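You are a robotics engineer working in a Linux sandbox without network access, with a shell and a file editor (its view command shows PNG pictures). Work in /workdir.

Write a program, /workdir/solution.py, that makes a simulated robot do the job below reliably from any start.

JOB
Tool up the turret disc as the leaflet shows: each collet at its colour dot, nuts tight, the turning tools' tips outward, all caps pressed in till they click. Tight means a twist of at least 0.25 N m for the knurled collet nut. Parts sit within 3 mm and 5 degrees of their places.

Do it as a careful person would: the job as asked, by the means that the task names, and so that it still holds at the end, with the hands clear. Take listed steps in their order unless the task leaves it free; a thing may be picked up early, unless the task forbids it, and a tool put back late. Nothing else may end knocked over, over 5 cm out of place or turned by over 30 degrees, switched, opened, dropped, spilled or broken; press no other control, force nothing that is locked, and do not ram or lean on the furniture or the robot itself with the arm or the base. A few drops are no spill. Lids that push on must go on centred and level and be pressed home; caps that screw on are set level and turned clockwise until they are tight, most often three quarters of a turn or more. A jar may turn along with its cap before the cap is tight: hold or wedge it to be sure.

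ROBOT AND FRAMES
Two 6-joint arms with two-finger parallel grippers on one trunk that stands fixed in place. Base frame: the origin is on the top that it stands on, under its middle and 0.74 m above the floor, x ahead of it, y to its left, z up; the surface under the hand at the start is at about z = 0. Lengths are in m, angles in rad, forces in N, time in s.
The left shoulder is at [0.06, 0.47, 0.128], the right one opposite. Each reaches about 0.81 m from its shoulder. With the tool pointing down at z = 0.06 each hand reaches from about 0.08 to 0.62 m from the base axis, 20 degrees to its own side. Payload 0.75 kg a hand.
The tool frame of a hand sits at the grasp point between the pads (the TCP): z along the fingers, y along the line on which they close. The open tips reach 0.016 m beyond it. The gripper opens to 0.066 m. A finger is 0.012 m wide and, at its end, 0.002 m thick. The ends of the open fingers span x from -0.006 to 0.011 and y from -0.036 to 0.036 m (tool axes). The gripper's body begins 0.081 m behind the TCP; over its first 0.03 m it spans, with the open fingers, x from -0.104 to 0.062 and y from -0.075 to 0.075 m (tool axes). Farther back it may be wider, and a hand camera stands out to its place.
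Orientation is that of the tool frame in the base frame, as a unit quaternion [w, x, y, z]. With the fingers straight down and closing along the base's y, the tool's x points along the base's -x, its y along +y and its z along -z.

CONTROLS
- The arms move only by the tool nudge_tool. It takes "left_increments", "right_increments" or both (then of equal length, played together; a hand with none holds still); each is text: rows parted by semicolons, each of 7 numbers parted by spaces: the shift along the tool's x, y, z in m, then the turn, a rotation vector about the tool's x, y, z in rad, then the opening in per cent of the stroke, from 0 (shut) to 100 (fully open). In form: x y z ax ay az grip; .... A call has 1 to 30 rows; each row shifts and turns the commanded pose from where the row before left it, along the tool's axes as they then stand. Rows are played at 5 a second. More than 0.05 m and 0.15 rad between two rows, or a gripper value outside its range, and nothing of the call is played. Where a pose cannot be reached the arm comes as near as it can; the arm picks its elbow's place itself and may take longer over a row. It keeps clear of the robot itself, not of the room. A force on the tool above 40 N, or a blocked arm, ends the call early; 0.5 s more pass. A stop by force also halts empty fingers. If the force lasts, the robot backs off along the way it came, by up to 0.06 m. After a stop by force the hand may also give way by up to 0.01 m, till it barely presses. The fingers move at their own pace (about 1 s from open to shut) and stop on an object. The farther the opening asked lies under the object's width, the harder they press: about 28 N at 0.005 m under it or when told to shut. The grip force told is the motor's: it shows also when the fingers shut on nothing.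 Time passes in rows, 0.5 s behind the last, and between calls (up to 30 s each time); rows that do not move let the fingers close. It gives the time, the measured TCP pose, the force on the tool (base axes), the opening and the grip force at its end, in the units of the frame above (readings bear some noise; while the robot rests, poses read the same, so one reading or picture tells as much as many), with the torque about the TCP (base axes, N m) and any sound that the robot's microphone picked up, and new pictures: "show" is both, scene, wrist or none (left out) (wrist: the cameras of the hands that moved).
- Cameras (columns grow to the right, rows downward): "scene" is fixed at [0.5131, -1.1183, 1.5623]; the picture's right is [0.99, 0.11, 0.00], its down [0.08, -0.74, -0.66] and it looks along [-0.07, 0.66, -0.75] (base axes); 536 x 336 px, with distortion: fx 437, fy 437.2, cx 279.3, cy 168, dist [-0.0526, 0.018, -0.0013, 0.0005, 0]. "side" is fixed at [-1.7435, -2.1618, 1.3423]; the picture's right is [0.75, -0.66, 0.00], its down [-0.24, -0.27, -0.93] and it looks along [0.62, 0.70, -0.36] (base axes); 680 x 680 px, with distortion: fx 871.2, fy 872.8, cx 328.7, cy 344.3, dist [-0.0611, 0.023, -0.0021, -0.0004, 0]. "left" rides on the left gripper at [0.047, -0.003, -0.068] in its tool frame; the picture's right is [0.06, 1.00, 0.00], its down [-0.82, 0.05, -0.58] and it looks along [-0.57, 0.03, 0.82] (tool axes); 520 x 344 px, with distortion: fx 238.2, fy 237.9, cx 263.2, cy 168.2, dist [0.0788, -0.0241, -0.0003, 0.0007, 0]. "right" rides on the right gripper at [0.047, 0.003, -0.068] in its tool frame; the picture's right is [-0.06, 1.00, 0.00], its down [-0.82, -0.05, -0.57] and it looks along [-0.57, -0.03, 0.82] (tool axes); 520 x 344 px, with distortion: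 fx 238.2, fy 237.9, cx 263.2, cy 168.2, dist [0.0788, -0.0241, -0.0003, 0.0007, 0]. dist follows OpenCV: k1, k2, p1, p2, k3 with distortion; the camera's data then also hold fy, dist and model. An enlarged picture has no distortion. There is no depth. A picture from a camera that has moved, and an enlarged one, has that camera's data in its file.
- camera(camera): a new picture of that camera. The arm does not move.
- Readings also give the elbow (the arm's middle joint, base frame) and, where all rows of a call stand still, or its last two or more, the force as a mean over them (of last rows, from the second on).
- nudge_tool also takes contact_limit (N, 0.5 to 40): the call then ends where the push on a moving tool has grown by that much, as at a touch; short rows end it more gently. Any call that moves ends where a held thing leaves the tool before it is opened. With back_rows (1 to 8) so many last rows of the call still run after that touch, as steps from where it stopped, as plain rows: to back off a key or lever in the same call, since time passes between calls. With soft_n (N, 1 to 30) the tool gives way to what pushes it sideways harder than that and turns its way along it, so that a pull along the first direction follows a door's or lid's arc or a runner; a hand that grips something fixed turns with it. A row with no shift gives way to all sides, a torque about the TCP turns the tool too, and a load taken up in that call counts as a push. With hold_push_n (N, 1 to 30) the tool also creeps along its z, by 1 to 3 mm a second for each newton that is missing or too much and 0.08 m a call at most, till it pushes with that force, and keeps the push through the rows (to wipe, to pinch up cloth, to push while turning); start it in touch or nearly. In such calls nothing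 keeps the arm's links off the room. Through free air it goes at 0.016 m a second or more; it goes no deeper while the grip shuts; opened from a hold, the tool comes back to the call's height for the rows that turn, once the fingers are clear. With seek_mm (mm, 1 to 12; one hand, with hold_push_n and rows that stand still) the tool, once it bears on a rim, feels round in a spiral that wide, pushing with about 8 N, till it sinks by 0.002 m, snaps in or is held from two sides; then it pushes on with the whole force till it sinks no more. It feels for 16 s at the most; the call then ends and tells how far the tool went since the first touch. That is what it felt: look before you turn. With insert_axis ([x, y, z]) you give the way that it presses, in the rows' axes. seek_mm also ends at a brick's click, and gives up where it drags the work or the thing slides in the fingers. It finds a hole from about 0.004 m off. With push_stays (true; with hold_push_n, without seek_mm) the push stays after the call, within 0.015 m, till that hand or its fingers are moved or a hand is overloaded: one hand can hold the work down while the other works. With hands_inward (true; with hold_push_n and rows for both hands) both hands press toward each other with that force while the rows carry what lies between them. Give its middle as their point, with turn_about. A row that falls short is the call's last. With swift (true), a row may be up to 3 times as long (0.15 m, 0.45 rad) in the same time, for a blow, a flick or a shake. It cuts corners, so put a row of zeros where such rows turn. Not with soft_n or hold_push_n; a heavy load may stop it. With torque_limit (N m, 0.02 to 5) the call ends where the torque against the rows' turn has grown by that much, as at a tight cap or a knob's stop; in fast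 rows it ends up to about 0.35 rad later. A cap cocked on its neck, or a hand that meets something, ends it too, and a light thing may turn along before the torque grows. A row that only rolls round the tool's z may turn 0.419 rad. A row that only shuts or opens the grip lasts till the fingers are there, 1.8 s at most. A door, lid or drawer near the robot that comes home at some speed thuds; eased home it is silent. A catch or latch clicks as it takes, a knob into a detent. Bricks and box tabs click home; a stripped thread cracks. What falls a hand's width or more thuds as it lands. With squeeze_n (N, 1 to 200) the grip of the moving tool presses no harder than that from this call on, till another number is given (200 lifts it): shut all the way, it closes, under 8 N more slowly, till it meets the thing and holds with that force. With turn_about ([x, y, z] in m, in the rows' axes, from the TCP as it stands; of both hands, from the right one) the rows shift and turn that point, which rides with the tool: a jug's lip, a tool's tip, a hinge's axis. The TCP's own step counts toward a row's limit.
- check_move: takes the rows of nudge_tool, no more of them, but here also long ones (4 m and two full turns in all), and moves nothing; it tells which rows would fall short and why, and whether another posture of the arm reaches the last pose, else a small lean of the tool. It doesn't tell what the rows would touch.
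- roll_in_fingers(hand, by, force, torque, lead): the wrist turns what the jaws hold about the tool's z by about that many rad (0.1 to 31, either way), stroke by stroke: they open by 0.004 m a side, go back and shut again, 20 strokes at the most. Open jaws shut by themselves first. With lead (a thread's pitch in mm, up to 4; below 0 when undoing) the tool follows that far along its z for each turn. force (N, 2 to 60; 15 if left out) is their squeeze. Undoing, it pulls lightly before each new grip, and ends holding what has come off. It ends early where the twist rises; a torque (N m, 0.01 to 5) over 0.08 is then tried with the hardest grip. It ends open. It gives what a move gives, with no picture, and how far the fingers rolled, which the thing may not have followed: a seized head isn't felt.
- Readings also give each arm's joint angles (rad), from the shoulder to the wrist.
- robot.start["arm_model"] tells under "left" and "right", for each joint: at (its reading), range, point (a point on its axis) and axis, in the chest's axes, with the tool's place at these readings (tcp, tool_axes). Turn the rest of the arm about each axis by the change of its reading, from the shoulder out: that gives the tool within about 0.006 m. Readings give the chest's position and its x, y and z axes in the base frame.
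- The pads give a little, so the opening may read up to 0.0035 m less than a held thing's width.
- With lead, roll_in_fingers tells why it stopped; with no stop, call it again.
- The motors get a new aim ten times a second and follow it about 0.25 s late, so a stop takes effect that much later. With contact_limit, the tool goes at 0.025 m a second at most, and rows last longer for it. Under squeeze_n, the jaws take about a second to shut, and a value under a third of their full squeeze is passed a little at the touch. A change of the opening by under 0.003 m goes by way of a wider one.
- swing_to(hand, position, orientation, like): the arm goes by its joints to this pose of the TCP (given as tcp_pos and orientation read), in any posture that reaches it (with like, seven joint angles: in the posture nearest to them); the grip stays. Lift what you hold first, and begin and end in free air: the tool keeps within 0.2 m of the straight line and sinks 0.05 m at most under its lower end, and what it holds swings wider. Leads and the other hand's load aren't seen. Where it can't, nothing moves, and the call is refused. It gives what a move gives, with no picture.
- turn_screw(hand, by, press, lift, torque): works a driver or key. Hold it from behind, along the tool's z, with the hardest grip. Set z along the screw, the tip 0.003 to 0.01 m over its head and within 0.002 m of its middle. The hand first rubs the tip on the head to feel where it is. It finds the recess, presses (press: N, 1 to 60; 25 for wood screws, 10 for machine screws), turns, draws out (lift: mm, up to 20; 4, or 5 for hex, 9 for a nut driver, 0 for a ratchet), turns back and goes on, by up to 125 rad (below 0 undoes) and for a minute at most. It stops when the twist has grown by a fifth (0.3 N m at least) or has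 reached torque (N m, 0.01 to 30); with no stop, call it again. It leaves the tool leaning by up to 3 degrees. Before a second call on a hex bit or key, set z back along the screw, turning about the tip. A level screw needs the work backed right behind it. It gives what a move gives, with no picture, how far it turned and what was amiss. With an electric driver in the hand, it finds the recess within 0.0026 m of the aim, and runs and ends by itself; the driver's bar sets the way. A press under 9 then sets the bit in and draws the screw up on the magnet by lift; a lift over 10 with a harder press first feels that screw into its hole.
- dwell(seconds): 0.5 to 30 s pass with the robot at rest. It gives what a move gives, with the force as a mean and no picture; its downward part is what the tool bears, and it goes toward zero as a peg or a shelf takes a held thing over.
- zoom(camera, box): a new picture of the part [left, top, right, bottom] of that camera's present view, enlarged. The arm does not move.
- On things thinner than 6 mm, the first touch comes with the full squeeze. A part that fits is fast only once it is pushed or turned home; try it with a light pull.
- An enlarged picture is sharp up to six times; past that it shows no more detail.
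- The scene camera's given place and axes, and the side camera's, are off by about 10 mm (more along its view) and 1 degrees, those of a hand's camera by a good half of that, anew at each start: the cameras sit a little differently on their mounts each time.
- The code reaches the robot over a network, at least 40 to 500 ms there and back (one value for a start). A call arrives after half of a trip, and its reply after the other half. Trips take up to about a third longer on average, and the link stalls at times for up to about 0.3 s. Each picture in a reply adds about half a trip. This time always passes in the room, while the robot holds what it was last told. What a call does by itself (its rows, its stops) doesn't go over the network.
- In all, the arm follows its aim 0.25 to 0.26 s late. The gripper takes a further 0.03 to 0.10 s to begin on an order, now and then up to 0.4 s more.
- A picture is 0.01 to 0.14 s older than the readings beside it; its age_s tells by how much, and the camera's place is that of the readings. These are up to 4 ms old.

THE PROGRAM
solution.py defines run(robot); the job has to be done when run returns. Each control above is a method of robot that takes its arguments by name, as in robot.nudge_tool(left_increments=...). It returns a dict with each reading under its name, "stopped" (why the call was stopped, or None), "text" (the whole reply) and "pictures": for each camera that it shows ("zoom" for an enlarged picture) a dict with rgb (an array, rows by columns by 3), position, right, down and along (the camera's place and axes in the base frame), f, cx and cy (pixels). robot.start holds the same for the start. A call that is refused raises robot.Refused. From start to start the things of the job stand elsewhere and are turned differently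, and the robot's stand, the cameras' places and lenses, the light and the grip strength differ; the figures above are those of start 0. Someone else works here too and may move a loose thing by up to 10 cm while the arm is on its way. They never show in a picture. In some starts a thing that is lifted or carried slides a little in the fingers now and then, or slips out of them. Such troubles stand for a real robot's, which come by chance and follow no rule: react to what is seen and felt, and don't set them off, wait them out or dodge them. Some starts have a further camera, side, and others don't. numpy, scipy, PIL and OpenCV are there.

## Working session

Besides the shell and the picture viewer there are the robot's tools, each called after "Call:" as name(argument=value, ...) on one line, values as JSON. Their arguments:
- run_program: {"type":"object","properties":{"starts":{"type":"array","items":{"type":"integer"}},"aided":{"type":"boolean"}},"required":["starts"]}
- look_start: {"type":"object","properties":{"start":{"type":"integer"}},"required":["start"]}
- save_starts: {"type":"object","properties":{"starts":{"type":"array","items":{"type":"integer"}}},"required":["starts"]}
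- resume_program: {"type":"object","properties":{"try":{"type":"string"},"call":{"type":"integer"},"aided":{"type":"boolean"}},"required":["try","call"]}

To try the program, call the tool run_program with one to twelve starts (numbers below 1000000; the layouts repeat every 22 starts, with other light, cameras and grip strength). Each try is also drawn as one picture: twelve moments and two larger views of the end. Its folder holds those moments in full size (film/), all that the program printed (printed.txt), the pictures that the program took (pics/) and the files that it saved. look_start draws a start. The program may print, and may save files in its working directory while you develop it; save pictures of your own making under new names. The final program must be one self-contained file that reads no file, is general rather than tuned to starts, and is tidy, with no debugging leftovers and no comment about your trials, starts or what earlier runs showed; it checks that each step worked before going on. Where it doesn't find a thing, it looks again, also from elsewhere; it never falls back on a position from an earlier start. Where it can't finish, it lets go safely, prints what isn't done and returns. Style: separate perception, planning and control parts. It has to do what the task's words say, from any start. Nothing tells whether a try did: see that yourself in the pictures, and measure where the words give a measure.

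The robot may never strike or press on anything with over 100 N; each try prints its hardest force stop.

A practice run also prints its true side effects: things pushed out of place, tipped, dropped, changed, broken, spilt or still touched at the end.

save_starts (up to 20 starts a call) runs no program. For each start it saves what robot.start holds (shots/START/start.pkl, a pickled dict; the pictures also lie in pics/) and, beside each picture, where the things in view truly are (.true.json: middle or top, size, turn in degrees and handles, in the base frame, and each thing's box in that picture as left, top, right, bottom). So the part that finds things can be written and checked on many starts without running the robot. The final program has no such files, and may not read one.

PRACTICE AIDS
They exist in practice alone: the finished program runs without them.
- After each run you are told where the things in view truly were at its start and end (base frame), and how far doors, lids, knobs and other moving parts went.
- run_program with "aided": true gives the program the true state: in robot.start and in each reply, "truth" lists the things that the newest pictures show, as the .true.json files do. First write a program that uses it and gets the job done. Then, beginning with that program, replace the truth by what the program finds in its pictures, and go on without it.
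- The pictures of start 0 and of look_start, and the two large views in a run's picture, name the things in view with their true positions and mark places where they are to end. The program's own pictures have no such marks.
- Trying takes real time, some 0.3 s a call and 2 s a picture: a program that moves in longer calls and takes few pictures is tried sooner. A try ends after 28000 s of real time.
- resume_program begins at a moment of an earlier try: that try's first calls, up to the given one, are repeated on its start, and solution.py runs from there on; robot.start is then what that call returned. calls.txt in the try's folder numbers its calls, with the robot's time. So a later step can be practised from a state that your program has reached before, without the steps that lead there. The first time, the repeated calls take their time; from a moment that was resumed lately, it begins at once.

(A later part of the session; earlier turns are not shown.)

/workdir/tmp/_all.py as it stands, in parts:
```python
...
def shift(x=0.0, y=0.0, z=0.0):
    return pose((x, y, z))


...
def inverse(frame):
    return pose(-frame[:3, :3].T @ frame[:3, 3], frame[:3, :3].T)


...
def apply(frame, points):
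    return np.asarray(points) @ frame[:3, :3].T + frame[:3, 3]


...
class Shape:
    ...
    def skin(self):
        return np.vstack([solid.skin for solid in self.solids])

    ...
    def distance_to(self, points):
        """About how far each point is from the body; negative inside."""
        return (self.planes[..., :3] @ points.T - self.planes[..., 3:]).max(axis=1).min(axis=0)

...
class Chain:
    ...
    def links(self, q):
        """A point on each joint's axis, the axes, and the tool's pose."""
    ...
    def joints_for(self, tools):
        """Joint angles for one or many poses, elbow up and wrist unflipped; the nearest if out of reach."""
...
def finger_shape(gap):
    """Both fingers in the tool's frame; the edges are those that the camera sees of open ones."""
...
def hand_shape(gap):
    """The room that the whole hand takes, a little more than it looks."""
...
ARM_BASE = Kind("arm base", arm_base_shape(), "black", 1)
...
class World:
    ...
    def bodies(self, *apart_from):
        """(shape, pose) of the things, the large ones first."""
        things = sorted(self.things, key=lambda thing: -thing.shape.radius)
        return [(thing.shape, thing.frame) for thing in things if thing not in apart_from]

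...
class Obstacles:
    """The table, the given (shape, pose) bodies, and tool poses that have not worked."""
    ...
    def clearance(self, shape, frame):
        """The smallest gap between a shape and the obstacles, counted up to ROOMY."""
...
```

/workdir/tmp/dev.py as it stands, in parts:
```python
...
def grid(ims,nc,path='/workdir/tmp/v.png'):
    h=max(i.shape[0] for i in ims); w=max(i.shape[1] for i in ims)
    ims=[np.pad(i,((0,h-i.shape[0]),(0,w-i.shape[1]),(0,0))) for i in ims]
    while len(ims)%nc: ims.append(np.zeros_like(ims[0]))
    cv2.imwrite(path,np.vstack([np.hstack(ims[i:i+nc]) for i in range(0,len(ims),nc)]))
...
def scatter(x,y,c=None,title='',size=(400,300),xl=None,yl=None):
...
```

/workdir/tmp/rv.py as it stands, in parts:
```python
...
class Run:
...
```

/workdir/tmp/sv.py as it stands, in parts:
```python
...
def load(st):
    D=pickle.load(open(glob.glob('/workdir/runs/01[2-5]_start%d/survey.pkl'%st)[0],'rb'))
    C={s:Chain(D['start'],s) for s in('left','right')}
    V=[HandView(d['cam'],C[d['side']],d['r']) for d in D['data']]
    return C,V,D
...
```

```bash
cd /workdir; cat tmp/e12.py tmp/rv.py tmp/dev.py; python - <<'P'
import pickle,collections
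o=pickle.load(open('runs/030_start134/out.pkl','rb'))
print(len(o)); 
c=collections.Counter()
for T,r in o:
    if r is None: c['None']+=1; continue
    import re
    c[re.sub(r'[-\d.]+','#',r['text'])[:400]]+=1
for k,v in c.most_common(): print(v,k)
print([k for k in o[0][1]])
P
```

```text
def run(robot):
    crew,_=make_crew(robot); arm=crew.arms[0]; ch=arm.chain; rng=np.random.default_rng(1); OUT=[]
    base=Obstacles(crew.world.bodies(),table=False)
    while len(OUT)<300:
        lean=rng.choice([0,10,20,30,45,70])*DEG; az=rng.uniform(0,6.28)
        T=shift(z=rng.uniform(-.295,-.22))@vantage(ch,rng.uniform(.11,.3),rng.uniform(-125,60),0,rng.uniform(-160,160))
        T=pose(T[:3,3],rot(np.array([np.cos(az),np.sin(az),0])*lean)@T[:3,:3])
        if not ch.strain(T)<4 or lowest_point(T[None])[0]<0 or base.clearance(hand_shape(50),T)<.002: continue
        up=shift(z=.2)@T
        rows=[untwist(inverse(arm.reading)@up),untwist(inverse(up)@T)]
        try: r=robot.check_move(left_increments=';'.join(' '.join('%.5f'%v for v in (*x,75)) for x in rows))
        except robot.Refused as e: print(e); OUT.append((T,None)); continue
        OUT.append((T,{k:v for k,v in r.items() if k!='pictures'}))
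    pickle.dump(OUT,open('out.pkl','wb')); savelog()
exec(open('/workdir/tmp/dev.py').read())
KINDS={k.name:k for k in [DISC,PLATE,RACK,LEAFLET,MAST,ARM_BASE,*PARTS]}
class Run:
    def __init__(s,name):
        s.dir='/workdir/runs/'+name; s.D=D=pickle.load(open(s.dir+'/log.pkl','rb'))
        files=sorted((f for f in glob.glob(s.dir+'/pics/*.png') if int(os.path.basename(f).split('_')[0])>0),key=lambda f:int(os.path.basename(f).split('_')[0]))
        calls=[c for c in D['log'] if c[4]]; files=files[len(files)-len(calls):] if len(files)>len(calls) else files
        s.files={c[0]:f for c,f in zip(calls,files)}; s.log={c[0]:c for c in D['log']}
        s.chains={k:Chain(D['start'],k) for k in('left','right')}
        if D['states']:
            for c,d in zip(s.chains.values(),list(D['states'].values())[-1]['arms']): c.errors=d['errors']; c.camera_gains=d['gains']; c.calibrated=True
    def reply(s,n):
        r=dict(s.D['start'])
        for k in range(n-6,n+1):
            if k in s.log: r.update(s.log[k][3])
        return r
    def side(s,n): return s.log[n][2]['camera']
    def view(s,n):
        c=s.log[n]; p=dict(list(c[4].values())[0],rgb=cv2.imread(s.files[n])[:,:,::-1].copy())
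        return HandView(p,s.chains[s.side(n)],s.reply(n))
    def tool(s,n,side=None):
        c=s.chains[side or s.side(n)]; r=c.read_tool(s.reply(n)); return c.true_tool(r,c.joints_for(r))
    def state(s,n): return s.D['states'][max(k for k in s.D['states'] if k<=n)]
    def world(s,n):
        S=s.state(n); W=World(s.chains.values()); W.things=[Thing(KINDS[k],d['frame']) for k,d in S['things']]; W.on_table=S['on_table']
        for t,(k,d) in zip(W.things,S['things']): vars(t).update(d)
        return W
    def notes(s,tag): return sorted(int(os.path.basename(f)[1:5]) for f in glob.glob(s.dir+'/n*_%s.png'%tag))
    def held(s,n):
        S=s.state(n); a=S['arms'][s.side(n)=='right']
        return (KINDS[S['things'][a['held']][0]],a['grip'],a['grasp']) if a['held'] is not None else (None,None,None)
def big(view,items,scale=2,crop=None):
    im=(np.clip((view.rgb[:,:,::-1]/255.)**0.6,0,1)*255).astype(np.uint8)
    im=cv2.resize(im,None,fx=scale,fy=scale,interpolation=cv2.INTER_CUBIC)
    for k,(shape,F) in enumerate(items):
        for u,v in (outline_in(view,shape,inverse(view.frame)@F)[1]+.5)*scale-.5: cv2.circle(im,(int(round(u)),int(round(v))),1,[(0,0,255),(0,255,255),(255,0,255)][k%3],-1)
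    return im
import glob,os,sys,pickle,json,time
_src=''.join(open(f).read()+'\n\n' for f in sorted(glob.glob('/workdir/src/*.py')) if os.path.basename(f)<os.environ.get('UPTO','z'))
open('/workdir/tmp/_all.py','w').write(_src)
exec(compile(_src,'/workdir/tmp/_all.py','exec'))
np.set_printoptions(precision=3,suppress=True,linewidth=170)
def draw(view,items,scale=2,box=None):
    im=cv2.resize(view.rgb[:,:,::-1],None,fx=scale,fy=scale,interpolation=cv2.INTER_CUBIC)
    cols=[(0,0,255),(0,255,255),(255,0,255),(0,255,0)]
    for k,(shape,T) in enumerate(items):
        _,px,_,_=outline_in(view,shape,T)
        for u,v in (px+0.5)*scale-0.5: cv2.circle(im,(int(round(u)),int(round(v))),0 if scale<2 else 1,cols[k%4],-1)
    return im
def grid(ims,nc,path='/workdir/tmp/v.png'):
    h=max(i.shape[0] for i in ims); w=max(i.shape[1] for i in ims)
    ims=[np.pad(i,((0,h-i.shape[0]),(0,w-i.shape[1]),(0,0))) for i in ims]
    while len(ims)%nc: ims.append(np.zeros_like(ims[0]))
    cv2.imwrite(path,np.vstack([np.hstack(ims[i:i+nc]) for i in range(0,len(ims),nc)]))
def loadpic(path):
    path=path.replace('.png','').replace('.json','')
    c=json.load(open(path+'.json')); c['rgb']=cv2.imread(path+'.png')[:,:,::-1].copy(); return c
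from scipy.spatial import cKDTree
def refine_params(fn,par,obs,reaches,free=None,prior=None,names=None,others=None):
    """obs: list of dict(v,T); joint GN over shape parameters, each view's pose free"""
    par=np.array(par,float); free=list(range(len(par))) if free is None else free
    for reach in reaches:
        S=fn(par); Sd=[fn(par+1e-3*np.eye(len(par))[i]) for i in free]
        A=np.eye(len(free))*0.5; b=np.zeros(len(free)); keep=[]; res=[]
        for o in obs:
            v,T=o['v'],o['T']; P,N,F,w,w0=match_edges(v,S,T,reach*o.get('k',1),o.get('others',()))
            if len(P)<10: continue
            f=lambda T,P:((v.project(apply(T,P))-F)*N).sum(1)
            r=f(T,P); J=np.column_stack([(f(T@twist(e*1e-5),P)-r)/1e-5 for e in np.eye(6)])
            eye=inverse(T)[:3,3]; K=[]
            for s in Sd:
                Q=s.seen_from(eye)[0]; d,i=cKDTree(Q).query(P); K.append(np.where(d<1e-5,(f(T,Q[i])-r)/1e-3,0))
            K=np.column_stack(K); ww=w/(1+(r/(0.3*reach*o.get('k',1)))**2)**2
            H=J.T@(J*ww[:,None])+np.diag(o.get('damp',[1e3]*3+[1e1]*3)); Hi=np.linalg.inv(H); C=J.T@(K*ww[:,None]); g=J.T@(ww*r)
            A+=K.T@(K*ww[:,None])-C.T@Hi@C; b+=K.T@(ww*r)-C.T@Hi@g; keep.append((o,Hi,C,g)); res.append(np.sqrt((ww*r*r).sum()/ww.sum()))
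        dp=-np.linalg.solve(A,b); par[free]+=dp
        for o,Hi,C,g in keep: o['T']=o['T']@twist(-Hi@(g+C@dp))
    print(' '.join('%s=%.2f'%(n,p) for n,p in zip(names or range(len(par)),par)),'rms %.2f'%np.mean(res))
    return par

def fit_model(fn,par,W,obs,reaches,names,fixed=(),show=True,free_pose=range(6)):
    """shape parameters + one world pose, each view with a small correction of its own"""
    par=np.array(par,float); free=[i for i,n in enumerate(names) if n not in fixed]; fp=list(free_pose)
    for o in obs: o['c']=np.zeros(6)
    S=fn(*par)
    for rep in range(2):
        A=np.eye(3)*1e-2; b=np.zeros(3)
        for o in obs:
            v=o['v']; T=inverse(v.frame)@W; P,px,N,w=outline_in(v,S,T); z=apply(T,P)[:,2].mean()
            sh,sc=v.best_shift(px,N,w,(0.012 if rep==0 else 0.004)*v.focal[0]/z); M=v.frame[:3,:2]; A+=M@M.T; b+=M@(sh*z/v.focal)
        W=shift(*np.linalg.solve(A,b))@W
    for reach in reaches:
        S=fn(*par); Sd=[fn(*(par+1e-3*np.eye(len(par))[i])) for i in free]; n=len(free)+len(fp)
        A=np.diag([30. if reach>4 else 0.5]*len(free)+list(np.array([1e4]*3+[1e3 if reach>4 else 1e2]*3)[fp])); b=np.zeros(n); keep=[]; res=[]
        for o in obs:
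            v=o['v']; T=inverse(v.frame)@W@twist(o['c']); P,N,F,w,w0=match_edges(v,S,T,reach)
            if len(P)<10: continue
            f=lambda T,P:((v.project(apply(T,P))-F)*N).sum(1)
            r=f(T,P); J=np.column_stack([(f(T@twist(e*1e-5),P)-r)/1e-5 for e in np.eye(6)])
            eye=inverse(T)[:3,3]; K=[]
            for s in Sd:
                Q=s.seen_from(eye)[0]; d,i=cKDTree(Q).query(P); K.append(np.where(d<1e-5,(f(T,Q[i])-r)/1e-3,0))
            K=np.column_stack(K+[J[:,fp]]); ww=w/(1+(r/(0.4*reach))**2)**2
            L=np.diag(10/np.array([0.6*MM]*3+[0.1*DEG]*3)**2)
            H=J.T@(J*ww[:,None])+L; Hi=np.linalg.inv(H); C=J.T@(K*ww[:,None]); g=J.T@(ww*r)+L@o['c']
            A+=K.T@(K*ww[:,None])-C.T@Hi@C; b+=K.T@(ww*r)-C.T@Hi@g; keep.append((o,Hi,C,g)); res.append(np.sqrt((ww*r*r).sum()/ww.sum()))
        dp=-np.linalg.solve(A,b); par[free]+=dp[:len(free)]; t=np.zeros(6); t[fp]=dp[len(free):]; W=W@twist(t)
        for o,Hi,C,g in keep: o['c']+=-Hi@(g+C@dp)
    print(fn.__name__,' '.join('%s=%.2f'%(n,p) for n,p in zip(names,par)),'| rms %.2f'%np.mean(res),'at',W[:3,3]*1000,'tilt %.1f'%(angle_between(W[:3,2],UP)/DEG),'yaw %.1f'%(heading(W)/DEG))
    S=fn(*par)
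    return par,W,[draw(o['v'],[(S,inverse(o['v'].frame)@W@twist(o['c']))],1) for o in obs]
def scatter(x,y,c=None,title='',size=(400,300),xl=None,yl=None):
    x,y=np.asarray(x,float),np.asarray(y,float); im=np.full((size[1],size[0],3),255,np.uint8)
    xl=xl or(x.min(),x.max()); yl=yl or(y.min(),y.max())
    P=lambda a,b:(int(25+(a-xl[0])/(xl[1]-xl[0]+1e-9)*(size[0]-35)),int(size[1]-15-(b-yl[0])/(yl[1]-yl[0]+1e-9)*(size[1]-35)))
    for lim,ax in((xl,0),(yl,1)):
        st=10**np.floor(np.log10((lim[1]-lim[0])/2.5+1e-9)); st*=(5 if (lim[1]-lim[0])/st>16 else 2 if (lim[1]-lim[0])/st>8 else 1)
        for t in np.arange(np.ceil(lim[0]/st),lim[1]/st)*st:
            a,b=(P(t,yl[0]),P(t,yl[1])) if ax==0 else (P(xl[0],t),P(xl[1],t)); cv2.line(im,a,b,(120,120,120) if abs(t)<1e-9 else(225,225,225)); cv2.putText(im,'%g'%round(t,4),(a[0]-8,a[1]+12) if ax==0 else(0,a[1]+4),0,.35,(0,0,0))
    cols=[(200,0,0),(0,0,220),(0,150,0),(0,150,220),(180,0,180),(150,150,0),(0,0,0)]
    for i in range(len(x)): cv2.circle(im,P(x[i],y[i]),2,cols[0 if c is None else int(c[i])%7],-1)
    cv2.putText(im,title,(30,12),0,.45,(0,0,0)); return im
def plot(panels,path='/workdir/tmp/v.png',w=1200,h=170):
    ims=[]
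    for name,*series in panels:
        im=np.full((h,w,3),255,np.uint8); S=[np.asarray(s,float) for s in series]; S=[s if s.ndim==2 else np.c_[np.arange(len(s)),s] for s in S]; A=np.vstack(S); lo,hi=np.nanmin(A,0),np.nanmax(A,0)
        f=lambda s:np.c_[50+(s[:,0]-lo[0])/(hi[0]-lo[0]+1e-9)*(w-60),h-8-(s[:,1]-lo[1])/(hi[1]-lo[1]+1e-9)*(h-20)].astype(np.int32)
        for y in np.linspace(lo[1],hi[1],5): v=f(np.array([[lo[0],y]]))[0,1]; cv2.line(im,(50,v),(w,v),(220,)*3); cv2.putText(im,'%.3g'%y,(0,v+4),0,.4,(0,0,0))
        for s,c,o in zip(S,[(0,0,220),(0,150,0),(220,0,0),(0,0,0),(200,0,200),(0,160,200)],series):
            if np.ndim(o)==1: cv2.polylines(im,[f(s)],False,c)
            for p in f(s): cv2.circle(im,tuple(map(int,p)),2 if len(s)<400 else 1,c,-1)
        cv2.putText(im,name+'  x %.3g..%.3g'%(lo[0],hi[0]),(60,12),0,.45,(0,0,0)); ims.append(im)
    cv2.imwrite(path,np.vstack(ims))
300
209 every row is in reach
35 left hand would fall short: row #, # (row #: joint # at its end (# is at the shoulder); short by # m and # rad; another posture of the arm reaches the last pose)
22 left hand would fall short: row # (row #: the arm would meet the robot's body; short by # m and # rad; no clear posture reaches the last pose from here; it does with the tool turned by [#, #, #] rad about the base axes)
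20 left hand would fall short: row # (row #: the arm would meet the robot's body; short by # m and # rad; no clear posture reaches the last pose from here)
6 left hand would fall short: row #, # (row #: joint # at its end (# is at the shoulder); short by # m and # rad; no clear posture reaches the last pose from here; it does with the tool turned by [#, #, #] rad about the base axes)
4 left hand would fall short: row # (row #: joint # at its end (# is at the shoulder); short by # m and # rad; another posture of the arm reaches the last pose)
3 left hand would fall short: row #, # (row #: joint # at its end (# is at the shoulder); short by # m and # rad; no clear posture reaches the last pose from here)
1 left hand would fall short: row # (row #: the arm would meet the robot's body; short by # m and # rad; another posture of the arm reaches the last pose)
['stopped', 'text', 'every row is in reach']
```

```bash
cd /workdir; cat > tmp/t38.py <<'P'
exec(open('/workdir/tmp/rv.py').read())
import re
R=Run('030_start134'); ch=R.chains['left']
o=pickle.load(open('runs/030_start134/out.pkl','rb'))
W=World(R.chains.values()); base=Obstacles(W.bodies(),table=False)
rows=[]
for T,r in o:
    t=r['text']; lab=0 if 'every row' in t else 1 if "robot's body" in t else 2
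    if lab==2: continue
    q=ch.joints_for(T); P,A,_=ch.links(q)
    H=hand_shape(50); pts=apply(T,H.skin)
    d_axis=np.linalg.norm((pts-ch.shoulder)[:,:2],axis=1)
    # distance of points on tool axis from the shoulder axis
    ax=[np.linalg.norm((apply(T,(0,0,-b))-ch.shoulder)[:2]) for b in (0,.05,.1,.15,.2)]
    m=re.search(r'short by ([\d.]+) m',t)
    rows.append((lab,base.clearance(H,T),*ax,T[2,3],q[0],q[1],q[2],q[4],float(m.group(1)) if m else 0))
rows=np.array(rows)
print('lab clear ax0 ax50 ax100 ax150 ax200 z q0 q1 q2 q4 short')
print(rows[rows[:,0]==1]); 
ok=rows[rows[:,0]==0]; print(ok[np.argsort(ok[:,2])][:40])
P
python tmp/t38.py
```

```text
lab clear ax0 ax50 ax100 ax150 ax200 z q0 q1 q2 q4 short
[[ 1.     0.029  0.13   0.147  0.164  0.181  0.197  0.047 -0.063 -0.287  2.579  1.195  0.045]
 [ 1.     0.017  0.113  0.113  0.113  0.113  0.113  0.083 -1.202 -0.784  2.694  1.232  0.019]
 [ 1.     0.018  0.114  0.134  0.155  0.177  0.2    0.085 -2.147 -0.348  2.529  1.452  0.019]
 [ 1.     0.03   0.132  0.157  0.181  0.206  0.231  0.062 -1.91  -0.175  2.472  1.366  0.036]
 [ 1.     0.013  0.135  0.132  0.132  0.134  0.137  0.058  0.637 -0.571  2.731  1.113  0.045]
 [ 1.     0.027  0.149  0.154  0.158  0.163  0.169  0.081 -0.186 -0.517  2.574  1.198  0.015]
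 [ 1.     0.014  0.149  0.149  0.149  0.149  0.149  0.052 -0.779 -0.535  2.686  0.991  0.032]
 [ 1.     0.004  0.132  0.132  0.132  0.132  0.132  0.043 -0.488 -0.585  2.752  0.975  0.059]
 [ 1.     0.027  0.15   0.16   0.172  0.184  0.197  0.045 -1.103 -0.284  2.585  1.127  0.046]
 [ 1.     0.02   0.164  0.167  0.171  0.177  0.184  0.034  0.591 -0.293  2.643  0.99   0.027]
 [ 1.     0.024  0.133  0.14   0.147  0.155  0.163  0.074 -1.601 -0.525  2.608  1.216  0.031]
 [ 1.     0.026  0.208  0.188  0.174  0.166  0.165  0.042  1.063 -0.199  2.756  0.978  0.028]
 [ 1.     0.021  0.151  0.152  0.155  0.157  0.16   0.034  1.043 -0.417  2.699  0.936  0.012]
 [ 1.     0.008  0.12   0.128  0.138  0.149  0.161  0.036  0.221 -0.386  2.709  1.096  0.073]
 [ 1.     0.021  0.179  0.171  0.164  0.157  0.15   0.027  0.681 -0.434  2.741  0.705  0.026]
 [ 1.     0.009  0.125  0.132  0.139  0.147  0.154  0.082  0.452 -0.581  2.611  1.267  0.018]
 [ 1.     0.029  0.16   0.166  0.173  0.179  0.186  0.03   0.808 -0.304  2.628  0.959  0.019]
 [ 1.     0.004  0.139  0.125  0.112  0.1    0.091  0.065 -0.175 -0.844  2.823  1.007  0.028]
 [ 1.     0.002  0.12   0.112  0.105  0.097  0.09   0.074 -1.125 -0.888  2.771  1.121  0.029]
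 [ 1.     0.005  0.127  0.127  0.127  0.127  0.127  0.03  -1.736 -0.563  2.792  0.913  0.077]
 [ 1.     0.017  0.123  0.146  0.169  0.193  0.217  0.031  0.407 -0.122  2.56   1.215  0.051]
 [ 1.     0.013  0.127  0.161  0.196  0.231  0.266  0.039 -1.06   0.094  2.411  1.418  0.042]
 [ 1.     0.016  0.2    0.177  0.154  0.133  0.113  0.037  0.541 -0.551  2.871  0.525  0.021]
 [ 1.     0.013  0.157  0.15   0.145  0.142  0.141  0.049 -0.009 -0.523  2.741  0.966  0.03 ]
 [ 1.     0.023  0.156  0.156  0.156  0.156  0.156  0.051  0.284 -0.502  2.672  0.972  0.041]
 [ 1.     0.009  0.119  0.133  0.148  0.163  0.179  0.034 -0.488 -0.313  2.659  1.123  0.058]
 [ 1.     0.028  0.132  0.157  0.182  0.207  0.232  0.045 -0.339 -0.123  2.493  1.296  0.038]
 [ 1.     0.016  0.139  0.146  0.154  0.161  0.169  0.085  0.802 -0.527  2.564  1.259  0.011]
 [ 1.     0.026  0.155  0.184  0.215  0.247  0.28   0.035  0.652  0.138  2.363  1.4    0.014]
 [ 1.     0.008  0.173  0.157  0.142  0.127  0.113  0.044  1.091 -0.646  2.826  0.703  0.034]
 [ 1.     0.017  0.144  0.141  0.139  0.14   0.143  0.07   1.077 -0.581  2.689  1.141  0.039]
 [ 1.     0.023  0.214  0.189  0.164  0.139  0.114  0.04   0.9   -0.556  2.864  0.31   0.013]
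 [ 1.     0.024  0.125  0.146  0.171  0.199  0.229  0.051 -0.895 -0.042  2.53   1.385  0.022]
 [ 1.     0.023  0.16   0.16   0.16   0.16   0.16   0.05  -1.027 -0.48   2.661  0.961  0.011]
 [ 1.     0.007  0.123  0.134  0.147  0.161  0.175  0.054 -1.323 -0.395  2.635  1.207  0.041]
 [ 1.     0.006  0.123  0.123  0.123  0.123  0.123  0.039 -2.033 -0.619  2.783  0.977  0.069]
 [ 1.     0.013  0.121  0.133  0.153  0.178  0.206  0.051 -0.348 -0.111  2.611  1.35   0.068]
 [ 1.     0.006  0.141  0.141  0.141  0.141  0.141  0.057  0.201 -0.586  2.697  1.03   0.047]
 [ 1.     0.009  0.169  0.161  0.152  0.144  0.136  0.023  0.513 -0.478  2.789  0.672  0.051]
 [ 1.     0.016  0.19   0.174  0.158  0.143  0.129  0.031  1.216 -0.509  2.811  0.577  0.008]
 [ 1.     0.004  0.154  0.146  0.137  0.128  0.12   0.041 -1.879 -0.634  2.794  0.807  0.052]
 [ 1.     0.025  0.165  0.166  0.169  0.173  0.18   0.042 -1.441 -0.339  2.642  1.016  0.02 ]
 [ 1.     0.021  0.117  0.146  0.177  0.209  0.243  0.053 -0.407 -0.013  2.482  1.437  0.04 ]]
[[ 0.     0.029  0.138  0.147  0.156  0.164  0.173  0.057 -1.265 -0.438  2.618  1.135  0.   ]
 [ 0.     0.027  0.139  0.153  0.169  0.188  0.208  0.086 -0.825 -0.321  2.504  1.406  0.   ]
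 [ 0.     0.021  0.141  0.143  0.146  0.15   0.154  0.065 -0.974 -0.542  2.652  1.12   0.   ]
 [ 0.     0.029  0.146  0.15   0.155  0.162  0.171  0.074  0.883 -0.47   2.605  1.214  0.   ]
 [ 0.     0.028  0.147  0.147  0.147  0.147  0.147  0.08  -1.846 -0.613  2.623  1.132  0.   ]
 [ 0.     0.03   0.148  0.173  0.198  0.223  0.248  0.086  0.971 -0.182  2.376  1.47   0.   ]
 [ 0.     0.03   0.15   0.17   0.192  0.214  0.237  0.086 -0.892 -0.218  2.41   1.444  0.   ]
 [ 0.     0.019  0.15   0.141  0.133  0.124  0.115  0.06   0.419 -0.715  2.758  0.927  0.   ]
 [ 0.     0.024  0.15   0.146  0.142  0.138  0.135  0.061  0.214 -0.618  2.709  1.     0.   ]
 [ 0.     0.025  0.151  0.158  0.177  0.205  0.239  0.067 -0.143  0.202  2.528  1.548  0.   ]
 [ 0.     0.006  0.152  0.132  0.115  0.102  0.093  0.078  0.449 -0.824  2.823  1.086  0.   ]
 [ 0.     0.02   0.152  0.175  0.198  0.222  0.246  0.029  0.132 -0.031  2.463  1.221  0.   ]
 [ 0.     0.012  0.152  0.146  0.14   0.134  0.128  0.042 -1.991 -0.592  2.77   0.862  0.   ]
 [ 0.     0.03   0.154  0.157  0.162  0.169  0.177  0.085  0.553 -0.47   2.564  1.245  0.   ]
 [ 0.     0.03   0.156  0.168  0.187  0.21   0.235  0.082  0.344 -0.127  2.473  1.463  0.   ]
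 [ 0.     0.002  0.158  0.135  0.114  0.095  0.079  0.061 -1.298 -0.865  2.898  0.887  0.   ]
 [ 0.     0.024  0.16   0.179  0.2    0.222  0.244  0.03   0.514 -0.04   2.468  1.203  0.   ]
 [ 0.     0.026  0.163  0.155  0.149  0.144  0.141  0.076 -1.872 -0.604  2.678  1.067  0.   ]
 [ 0.     0.03   0.164  0.164  0.164  0.164  0.164  0.088  0.234 -0.556  2.562  1.135  0.   ]
 [ 0.     0.029  0.165  0.165  0.165  0.165  0.165  0.049 -2.149 -0.458  2.648  0.951  0.   ]
 [ 0.     0.03   0.166  0.169  0.171  0.175  0.178  0.074  0.49  -0.461  2.565  1.12   0.   ]
 [ 0.     0.03   0.167  0.185  0.206  0.227  0.249  0.04   0.203 -0.057  2.44   1.242  0.   ]
 [ 0.     0.03   0.169  0.168  0.167  0.167  0.167  0.089  0.006 -0.541  2.561  1.136  0.   ]
 [ 0.     0.019  0.169  0.159  0.156  0.162  0.174  0.073 -1.822 -0.303  2.685  1.267  0.   ]
 [ 0.     0.03   0.169  0.169  0.169  0.169  0.169  0.072 -1.015 -0.499  2.587  1.054  0.   ]
 [ 0.     0.03   0.171  0.179  0.187  0.196  0.204  0.085 -0.308 -0.387  2.468  1.227  0.   ]
 [ 0.     0.03   0.173  0.197  0.224  0.253  0.284  0.08  -0.898  0.018  2.308  1.539  0.   ]
 [ 0.     0.03   0.174  0.189  0.204  0.219  0.235  0.067  0.971 -0.215  2.427  1.254  0.   ]
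 [ 0.     0.03   0.174  0.184  0.2    0.22   0.244  0.044  0.037  0.021  2.484  1.298  0.   ]
 [ 0.     0.03   0.175  0.175  0.175  0.175  0.175  0.04  -1.825 -0.389  2.639  0.892  0.   ]
 [ 0.     0.03   0.178  0.212  0.246  0.281  0.316  0.051 -0.563  0.178  2.217  1.525  0.   ]
 [ 0.     0.03   0.182  0.194  0.206  0.22   0.233  0.052 -1.072 -0.18   2.456  1.164  0.   ]
 [ 0.     0.03   0.182  0.182  0.182  0.182  0.183  0.063 -0.76  -0.414  2.574  1.012  0.   ]
 [ 0.     0.03   0.183  0.176  0.168  0.161  0.154  0.073 -1.711 -0.561  2.63   0.936  0.   ]
 [ 0.     0.03   0.184  0.176  0.169  0.162  0.155  0.074  0.472 -0.56   2.627  0.941  0.   ]
 [ 0.     0.03   0.184  0.215  0.247  0.28   0.313  0.057  0.137  0.156  2.222  1.526  0.   ]
 [ 0.     0.028  0.184  0.169  0.155  0.142  0.129  0.08   0.377 -0.673  2.7    0.882  0.   ]
 [ 0.     0.03   0.185  0.185  0.185  0.185  0.185  0.021 -1.671 -0.284  2.641  0.785  0.   ]
 [ 0.     0.03   0.185  0.194  0.203  0.211  0.22   0.047 -0.338 -0.237  2.493  1.06   0.   ]
 [ 0.     0.011  0.185  0.18   0.174  0.169  0.164  0.06   0.571 -0.484  2.635  0.903  0.   ]]
```

```bash
cd /workdir; cat > tmp/t39.py <<'P'
exec(open('/workdir/tmp/rv.py').read())
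import re
R=Run('030_start134'); ch=R.chains['left']
o=pickle.load(open('runs/030_start134/out.pkl','rb'))
X=[];
for T,r in o:
    t=r['text']; lab=0 if 'every row' in t else 1 if "robot's body" in t else 2
    if lab==2: continue
    m=re.search(r'short by ([\d.]+) m',t)
    X.append((lab,T,float(m.group(1)) if m else 0))
ims=[]
for back in (0,.04):
    p=np.array([apply(T,(0,0,-back))-ch.shoulder*(1,1,0) for l,T,s in X]); lab=[l for l,T,s in X]
    ims.append(scatter(p[:,0],p[:,1],lab,'top back %.2f'%back,size=(560,560),xl=(-.2,.3),yl=(-.27,.23)))
    ims.append(scatter(np.hypot(p[:,0],p[:,1]),p[:,2],lab,'r z',size=(560,560),xl=(.08,.3)))
grid(ims,2)
# distance from base shape of the fingers only
B=ARM_BASE.shape; F=shift(*ch.shoulder[:2])
for l,T,s in X:
    pass
d=np.array([[l]+[B.distance_to(apply(inverse(F)@T,pts)).min() for pts in (finger_shape(50).corners,hand_shape(50).skin)] for l,T,s in X])
print(np.sort(d[d[:,0]==1,1])); print(np.sort(d[d[:,0]==0,1])[:60])
P
python tmp/t39.py
```

```text
[0.006 0.008 0.012 0.013 0.015 0.016 0.017 0.018 0.019 0.021 0.022 0.024 0.025 0.025 0.025 0.026 0.027 0.027 0.027 0.028 0.029 0.03  0.031 0.032 0.032 0.033 0.033 0.034
 0.035 0.036 0.036 0.036 0.038 0.039 0.039 0.039 0.039 0.041 0.042 0.047 0.051 0.051 0.064]
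[0.02  0.026 0.033 0.034 0.037 0.038 0.039 0.039 0.04  0.042 0.043 0.044 0.044 0.045 0.045 0.045 0.046 0.046 0.047 0.047 0.049 0.049 0.051 0.052 0.052 0.052 0.053 0.054
 0.054 0.055 0.055 0.056 0.056 0.056 0.056 0.058 0.058 0.058 0.058 0.059 0.059 0.06  0.06  0.06  0.06  0.06  0.06  0.061 0.062 0.062 0.062 0.062 0.062 0.063 0.063 0.064
 0.064 0.064 0.064 0.064]
```

View /workdir/tmp/v.png

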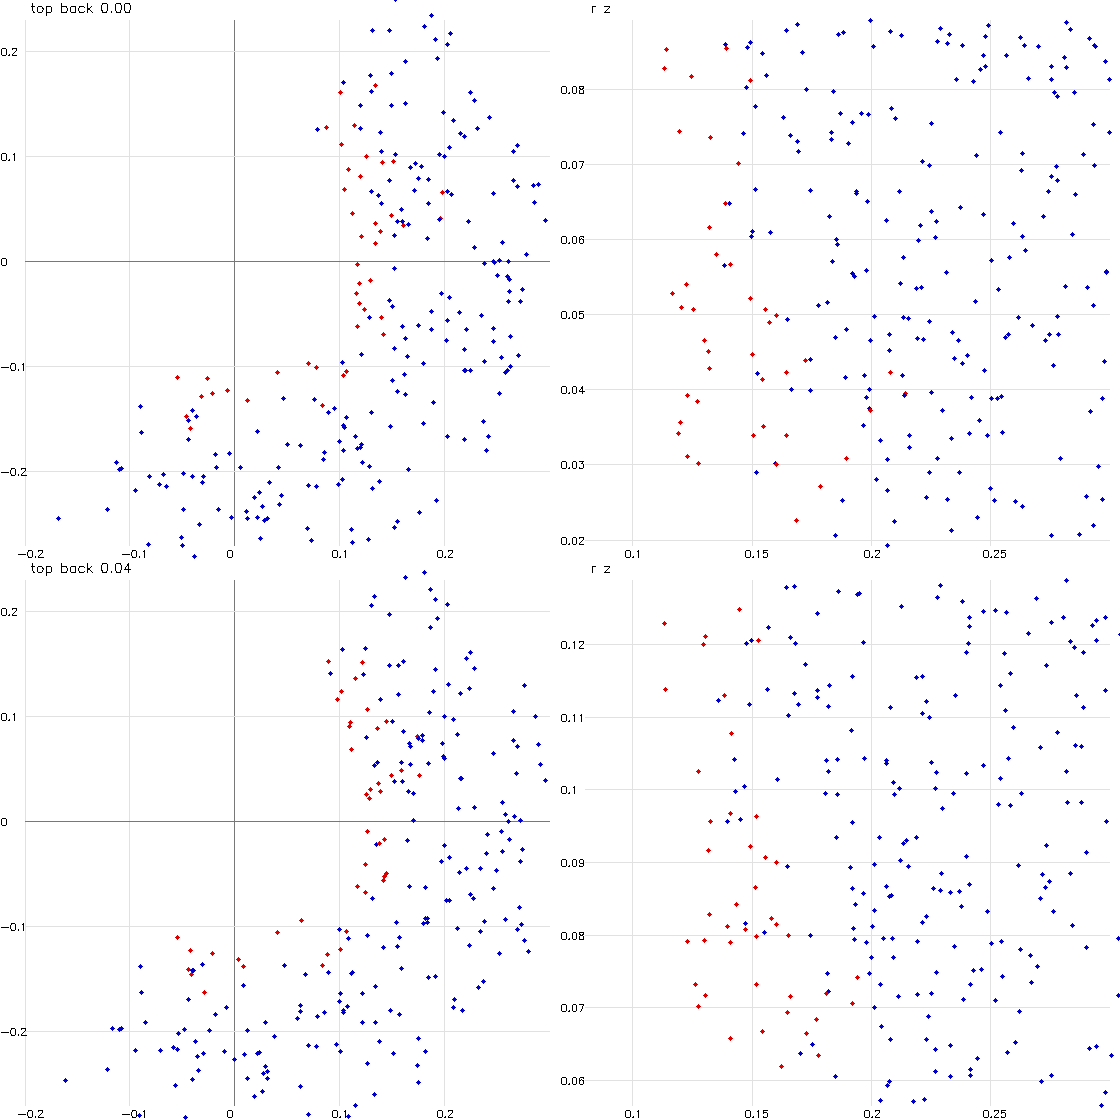

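```bash
cd /workdir; cat > tmp/t40.py <<'P'
exec(open('/workdir/tmp/rv.py').read())
import re
R=Run('030_start134'); ch=R.chains['left']
o=pickle.load(open('runs/030_start134/out.pkl','rb'))
X=[];
for T,r in o:
    t=r['text']; lab=0 if 'every row' in t else 1 if "robot's body" in t else 2
    if lab==2: continue
    m=re.search(r'short by ([\d.]+) m',t)
    X.append((lab,T,float(m.group(1)) if m else 0))
lab=np.array([x[0] for x in X])
H=hand_shape(66)
for name,sel in (('all',H.skin),('fing',H.skin[H.skin[:,2]>-.066]),('body',H.skin[H.skin[:,2]<=-.066])):
  P=np.array([apply(T,sel)-ch.shoulder*(1,1,0) for l,T,s in X])
  best=[]
  for kind in ('cyl','box'):
   for cx in (-.04,-.02,0,.02):
    for h in (.02,.04,.06,.08,.1,.12,.15):
     for slope in (0,.3,.6):
      if kind=='cyl': r=np.hypot(P[...,0]-cx,P[...,1])
      else: r=np.maximum(np.abs(P[...,0]-cx),np.abs(P[...,1]))
      d=np.where(P[...,2]<h,r+slope*P[...,2],9).min(1)
      ths=np.unique(d); err=[((d<=t)!=lab).sum() for t in ths]; k=np.argmin(err)
      best.append((err[k],kind,cx,h,slope,round(ths[k],3),round(d[lab==1].max(),3),int((d[lab==0]<=d[lab==1].max()).sum())))
  for b in sorted(best)[:6]: print(name,b)
P
python tmp/t40.py
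```

```text
all (np.int64(7), 'cyl', 0, 0.08, 0, np.float64(0.11), np.float64(0.117), 11)
all (np.int64(8), 'cyl', 0, 0.08, 0.3, np.float64(0.136), np.float64(0.136), 8)
all (np.int64(9), 'cyl', 0.02, 0.08, 0, np.float64(0.101), np.float64(0.126), 38)
all (np.int64(10), 'box', 0, 0.08, 0, np.float64(0.1), np.float64(0.103), 11)
all (np.int64(10), 'cyl', 0, 0.08, 0.6, np.float64(0.149), np.float64(0.154), 10)
all (np.int64(10), 'cyl', 0.02, 0.08, 0.3, np.float64(0.119), np.float64(0.141), 26)
fing (np.int64(6), 'cyl', 0, 0.08, 0, np.float64(0.112), np.float64(0.123), 11)
fing (np.int64(6), 'cyl', 0, 0.08, 0.3, np.float64(0.136), np.float64(0.144), 13)
fing (np.int64(8), 'cyl', 0, 0.08, 0.6, np.float64(0.154), np.float64(0.163), 14)
fing (np.int64(9), 'box', 0, 0.08, 0.3, np.float64(0.123), np.float64(0.127), 11)
fing (np.int64(9), 'cyl', 0.02, 0.08, 0.3, np.float64(0.126), np.float64(0.141), 20)
fing (np.int64(10), 'box', 0, 0.08, 0, np.float64(0.1), np.float64(0.106), 10)
body (np.int64(27), 'box', 0.02, 0.15, 0.3, np.float64(0.099), np.float64(0.161), 104)
body (np.int64(27), 'cyl', 0.02, 0.15, 0, np.float64(0.075), np.float64(0.143), 106)
body (np.int64(28), 'box', 0, 0.15, 0.6, np.float64(0.138), np.float64(0.206), 111)
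body (np.int64(28), 'cyl', 0, 0.12, 0, np.float64(0.091), np.float64(9.0), 209)
body (np.int64(28), 'cyl', 0, 0.15, 0, np.float64(0.091), np.float64(0.143), 87)
body (np.int64(28), 'cyl', 0, 0.15, 0.3, np.float64(0.12), np.float64(0.187), 101)
```

```bash
cd /workdir; cat tmp/t15.py; ls shots | head -30; ls runs | tail -40; python - <<'P'
import json,glob,numpy as np
f=sorted(glob.glob('shots/0/**/*.true.json',recursive=True)); print(f)
print(json.dumps(json.load(open(f[0])))[:900])
P
```

```text
exec(open('/workdir/tmp/sv.py').read())
def desc(h):
    if h.chain is None: return '-'
    G=h.grasp.frame; return '%s p%d az%s h%.0f w%d c%.1f o%d'%(h.chain.side[0],h.grasp.family[2],h.grasp.family[1],apply(G,(PAD_X,0,TIP_Z))[2]*1000,h.grasp.width,h.cost,h.opening)
first=int(os.environ.get('FROM',0))
for st in map(int,sys.argv[1:]):
    C,V,D=load(st); E=pickle.load(open('tmp/world%d.pkl'%st,'rb')); W=World(C.values()); del V
    for n,f in E['things'][3:]: W.add(KINDS[n],f)
    W.on_table=E.get('on_table',W.on_table)
    disc=W.all_of(DISC)[0].frame; rack=W.all_of(RACK)[0].frame
    if rack[1,0]>0.7 or abs(rack[1,0])<0.7 and rack[0,0]<0: rack=rack@turn(UP,np.pi)
    for row,holes in RACK_ROWS:
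        for k,h in zip(row,holes[::-1]): W.add(k,rack@h@turn(UP,np.pi))
    print(st,disc[:2,3],'rack',rack[:2,3],round(heading(rack)/DEG)); T0=time.time()
    for n,step in enumerate(STEPS):
        c=[t for t in W.all_of(step.kind) if not t.fitted]
        if not c: continue
        th=c[0]
        if n>=first:
            t0=time.time()
            R=[Router(W,list(C.values()),step,t,disc@step.place) for t in c]
            rs=[r.direct(r.picks) for r in R]; k=int(np.argmin([r.cost for r in rs])); route=rs[k]; d=route.cost; t1=time.time()
            if d==np.inf: k=int(np.argmin([np.linalg.norm(t.middle-disc[:3,3]) for t in c]))
            route=R[k].indirect(R[k].picks,route); th=c[k]
            if route.cost>float(os.environ.get('MIN',0)): print('  %-32s d%.1f %s %.1f'%(str(step)[4:].replace('at station ',''),d,route.way,route.cost),desc(route.start),'|',desc(route.end),'|',desc(route.taker),'' if route.way!='table' else (route.end.frame[:2,3],round(route.end.frame[2,2],1)),'%.1f+%.1fs'%(t1-t0,time.time()-t1))
        th.frame=disc@step.place; th.fitted=True
    print('  time %.0f'%(time.time()-T0))
0
1
10
11
12
13
14
15
16
17
18
19
2
3
4
5
6
7
8
9
013_start125
013_start126
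013_start127
013_start128
013_start129
014_start0
014_start1
015_start130
015_start131
015_start132
015_start133
016_start112
016_start114
016_start117
016_start123
016_start125
016_start127
017_start0
018_start0
018_start1
019_start111
019_start112
020_start111
020_start112
021_start111
022_start111
023_start134
023_start135
023_start136
024_start134
025_start134
025_start135
025_start136
026_start134
027_start134
028_start134
029_start134
029_start135
029_start136
030_start134
['shots/0/pics/000_left.true.json', 'shots/0/pics/000_right.true.json', 'shots/0/pics/000_scene.true.json', 'shots/0/pics/000_side.true.json']
{"time_s": 0.0, "things": [{"name": "collet holder", "centre": [0.351, 0.59, 0.037], "size": [0.046, 0.046, 0.074], "yaw": -6.0, "tilt": 0, "foot_top_z": [0.0, 0.074]}, {"name": "red collet", "centre": [0.386, -0.119, 0.038], "size": [0.025, 0.025, 0.035], "yaw": -90.0, "tilt": 0, "foot_top_z": [0.02, 0.055], "box": [-4, 97, 39, 124]}, {"name": "gold spot drill", "centre": [0.452, -0.098, 0.037], "size": [0.008, 0.008, 0.066], "yaw": -90.0, "tilt": 0, "foot_top_z": [0.004, 0.07]}, {"name": "collet holder", "centre": [0.215, 0.288, 0.023], "size": [0.046, 0.046, 0.074], "yaw": 144.0, "tilt": 90, "foot_top_z": [0.0, 0.046], "box": [368, -13, 432, 7]}, {"name": "yellow collet", "centre": [0.386, -0.194, 0.038], "size": [0.025, 0.025, 0.035], "yaw": -90.0, "tilt": 0, "foot_top_z": [0.02, 0.055]}, {"name": "black twist drill", "centre": [0.452, -0.146, 0.042], "size": [0.01, 0.01, 0.076], "ya
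```

```bash
cd /workdir; python - <<'P'
import json,glob,numpy as np,pickle
for st in range(20):
    th={}
    for f in glob.glob('shots/%d/pics/*.true.json'%st):
        for t in json.load(open(f))['things']: th[t['name'],tuple(t['centre'])]=t
    S=pickle.load(open('shots/%d/start.pkl'%st,'rb'))
    sh=[np.array(S['arm_model'][s]['point'][1])[:2]+S['chest position'][:2] for s in('left','right')]
    out=[]
    for (n,c),t in th.items():
        d=[np.linalg.norm(np.array(c[:2])-s) for s in sh]
        if min(d)<.22: out.append('%s%s %.3f(%s) other %.2f'%(n,'/L' if t['tilt']>45 else '',min(d),'LR'[int(np.argmin(d))],max(d)))
    print(st,out)
P
```

```text
0 []
1 []
2 ['turning holder/L 0.190(L) other 0.92']
3 ['knurled collet nut 0.177(R) other 0.77']
4 ['collet holder 0.187(L) other 1.06']
5 []
6 ['collet holder 0.149(L) other 0.84', 'turning holder 0.187(L) other 0.93', 'knurled collet nut 0.163(R) other 0.78']
7 ['turning holder 0.103(L) other 0.88', 'turning holder 0.159(L) other 1.02']
8 ['turning holder/L 0.185(L) other 0.94']
9 ['turning holder 0.181(L) other 1.05']
10 []
11 ['knurled collet nut 0.212(R) other 0.75']
12 ['collet holder 0.160(L) other 0.92']
13 ['collet holder 0.148(L) other 0.89', 'knurled collet nut 0.169(R) other 0.77']
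14 []
15 ['turning holder/L 0.197(L) other 0.77', 'turning holder 0.207(L) other 0.93']
16 ['collet holder 0.178(L) other 0.92', 'turning holder 0.201(L) other 0.82']
17 ['turning holder 0.088(L) other 0.98']
18 ['collet holder 0.184(L) other 0.84']
19 ['collet holder/L 0.194(L) other 0.75']
```

```bash
cd /workdir; ls runs/016_start117 | head -20; cat tmp/res.py; python - <<'P'
import pickle,numpy as np
for st in (117,127):
    E=pickle.load(open('tmp/world%d.pkl'%st,'rb'))
    for n,f in E['things']:
        if 'holder' in n or 'base' in n: print(st,n,f[:3,3].round(3),f[:3,2].round(2))
P
```

```text
calls.txt
film
film.png
log.pkl
pics
printed.txt
solution.py
survey.pkl
# usage: res.py rundir [call]  -> lists checkpoints, or writes tmp/resume.py
import sys,pickle,zlib,base64
D=pickle.load(open('/workdir/runs/%s/log.pkl'%sys.argv[1],'rb'))
if len(sys.argv)<3: print([(n,s['tag']) for n,s in D['states'].items()]); sys.exit()
n=int(sys.argv[2]); open('/workdir/tmp/resume.py','w').write('RESUME=%r\n'%base64.b64encode(zlib.compress(pickle.dumps((D['start'],n,D['states'][n])))).decode())
117 arm base [0.06 0.47 0.  ] [0. 0. 1.]
117 arm base [ 0.06 -0.47  0.  ] [0. 0. 1.]
117 collet holder [ 0.508  0.279 -0.001] [-0.    0.01  1.  ]
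117 collet holder [ 0.575  0.452 -0.001] [-0.01  0.01  1.  ]
117 collet holder [ 0.549  0.182 -0.001] [-0.   -0.01  1.  ]
117 turning holder [ 0.2    0.537 -0.001] [ 0.01 -0.    1.  ]
127 arm base [0.06 0.47 0.  ] [0. 0. 1.]
127 arm base [ 0.06 -0.47  0.  ] [0. 0. 1.]
127 collet holder [0.329 0.653 0.023] [0.75 0.66 0.02]
127 turning holder [ 0.539  0.253 -0.   ] [-0.02 -0.    1.  ]
127 turning holder [0.288 0.62  0.035] [ 0.93 -0.25 -0.25]
127 collet holder [0.575 0.425 0.001] [-0.01  0.01  1.  ]
127 collet holder [0.524 0.514 0.022] [ 1.   -0.05 -0.  ]
```

```bash
cd /workdir; cat runs/016_start117/printed.txt | tail -20; python - <<'P'
import json,glob
for st in (7,17):
    th={}
    for f in glob.glob('shots/%d/pics/*.true.json'%st):
        for t in json.load(open(f))['things']: th[t['name'],tuple(t['centre'])]=t
    for (n,c),t in th.items():
        if 'turning holder' in n: print(st,n,c,t['yaw'],t['tilt'])
P
ls runs/016_start117/film; ls runs | grep -E "117|139|start7$"
```

```text
29 69 168.7
10 [('blue cap', 0.47), ('blue cap', 0.38), ('turning holder', 0.38), ('turning holder', 0.33)]
50 104 252.8
54 110 258.9
7 turning holder (0.139, 0.404, 0.048) 58.0 5
7 turning holder (0.204, 0.537, 0.037) -121.0 0
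17 turning holder (0.538, 0.256, 0.037) -73.0 0
17 turning holder (0.142, 0.503, 0.045) 180.0 2
00_0s.png
01_17s.png
02_30s.png
03_51s.png
04_70s.png
05_88s.png
06_111s.png
07_127s.png
08_150s.png
09_196s.png
10_224s.png
11_259s.png
012_start117
016_start117
```

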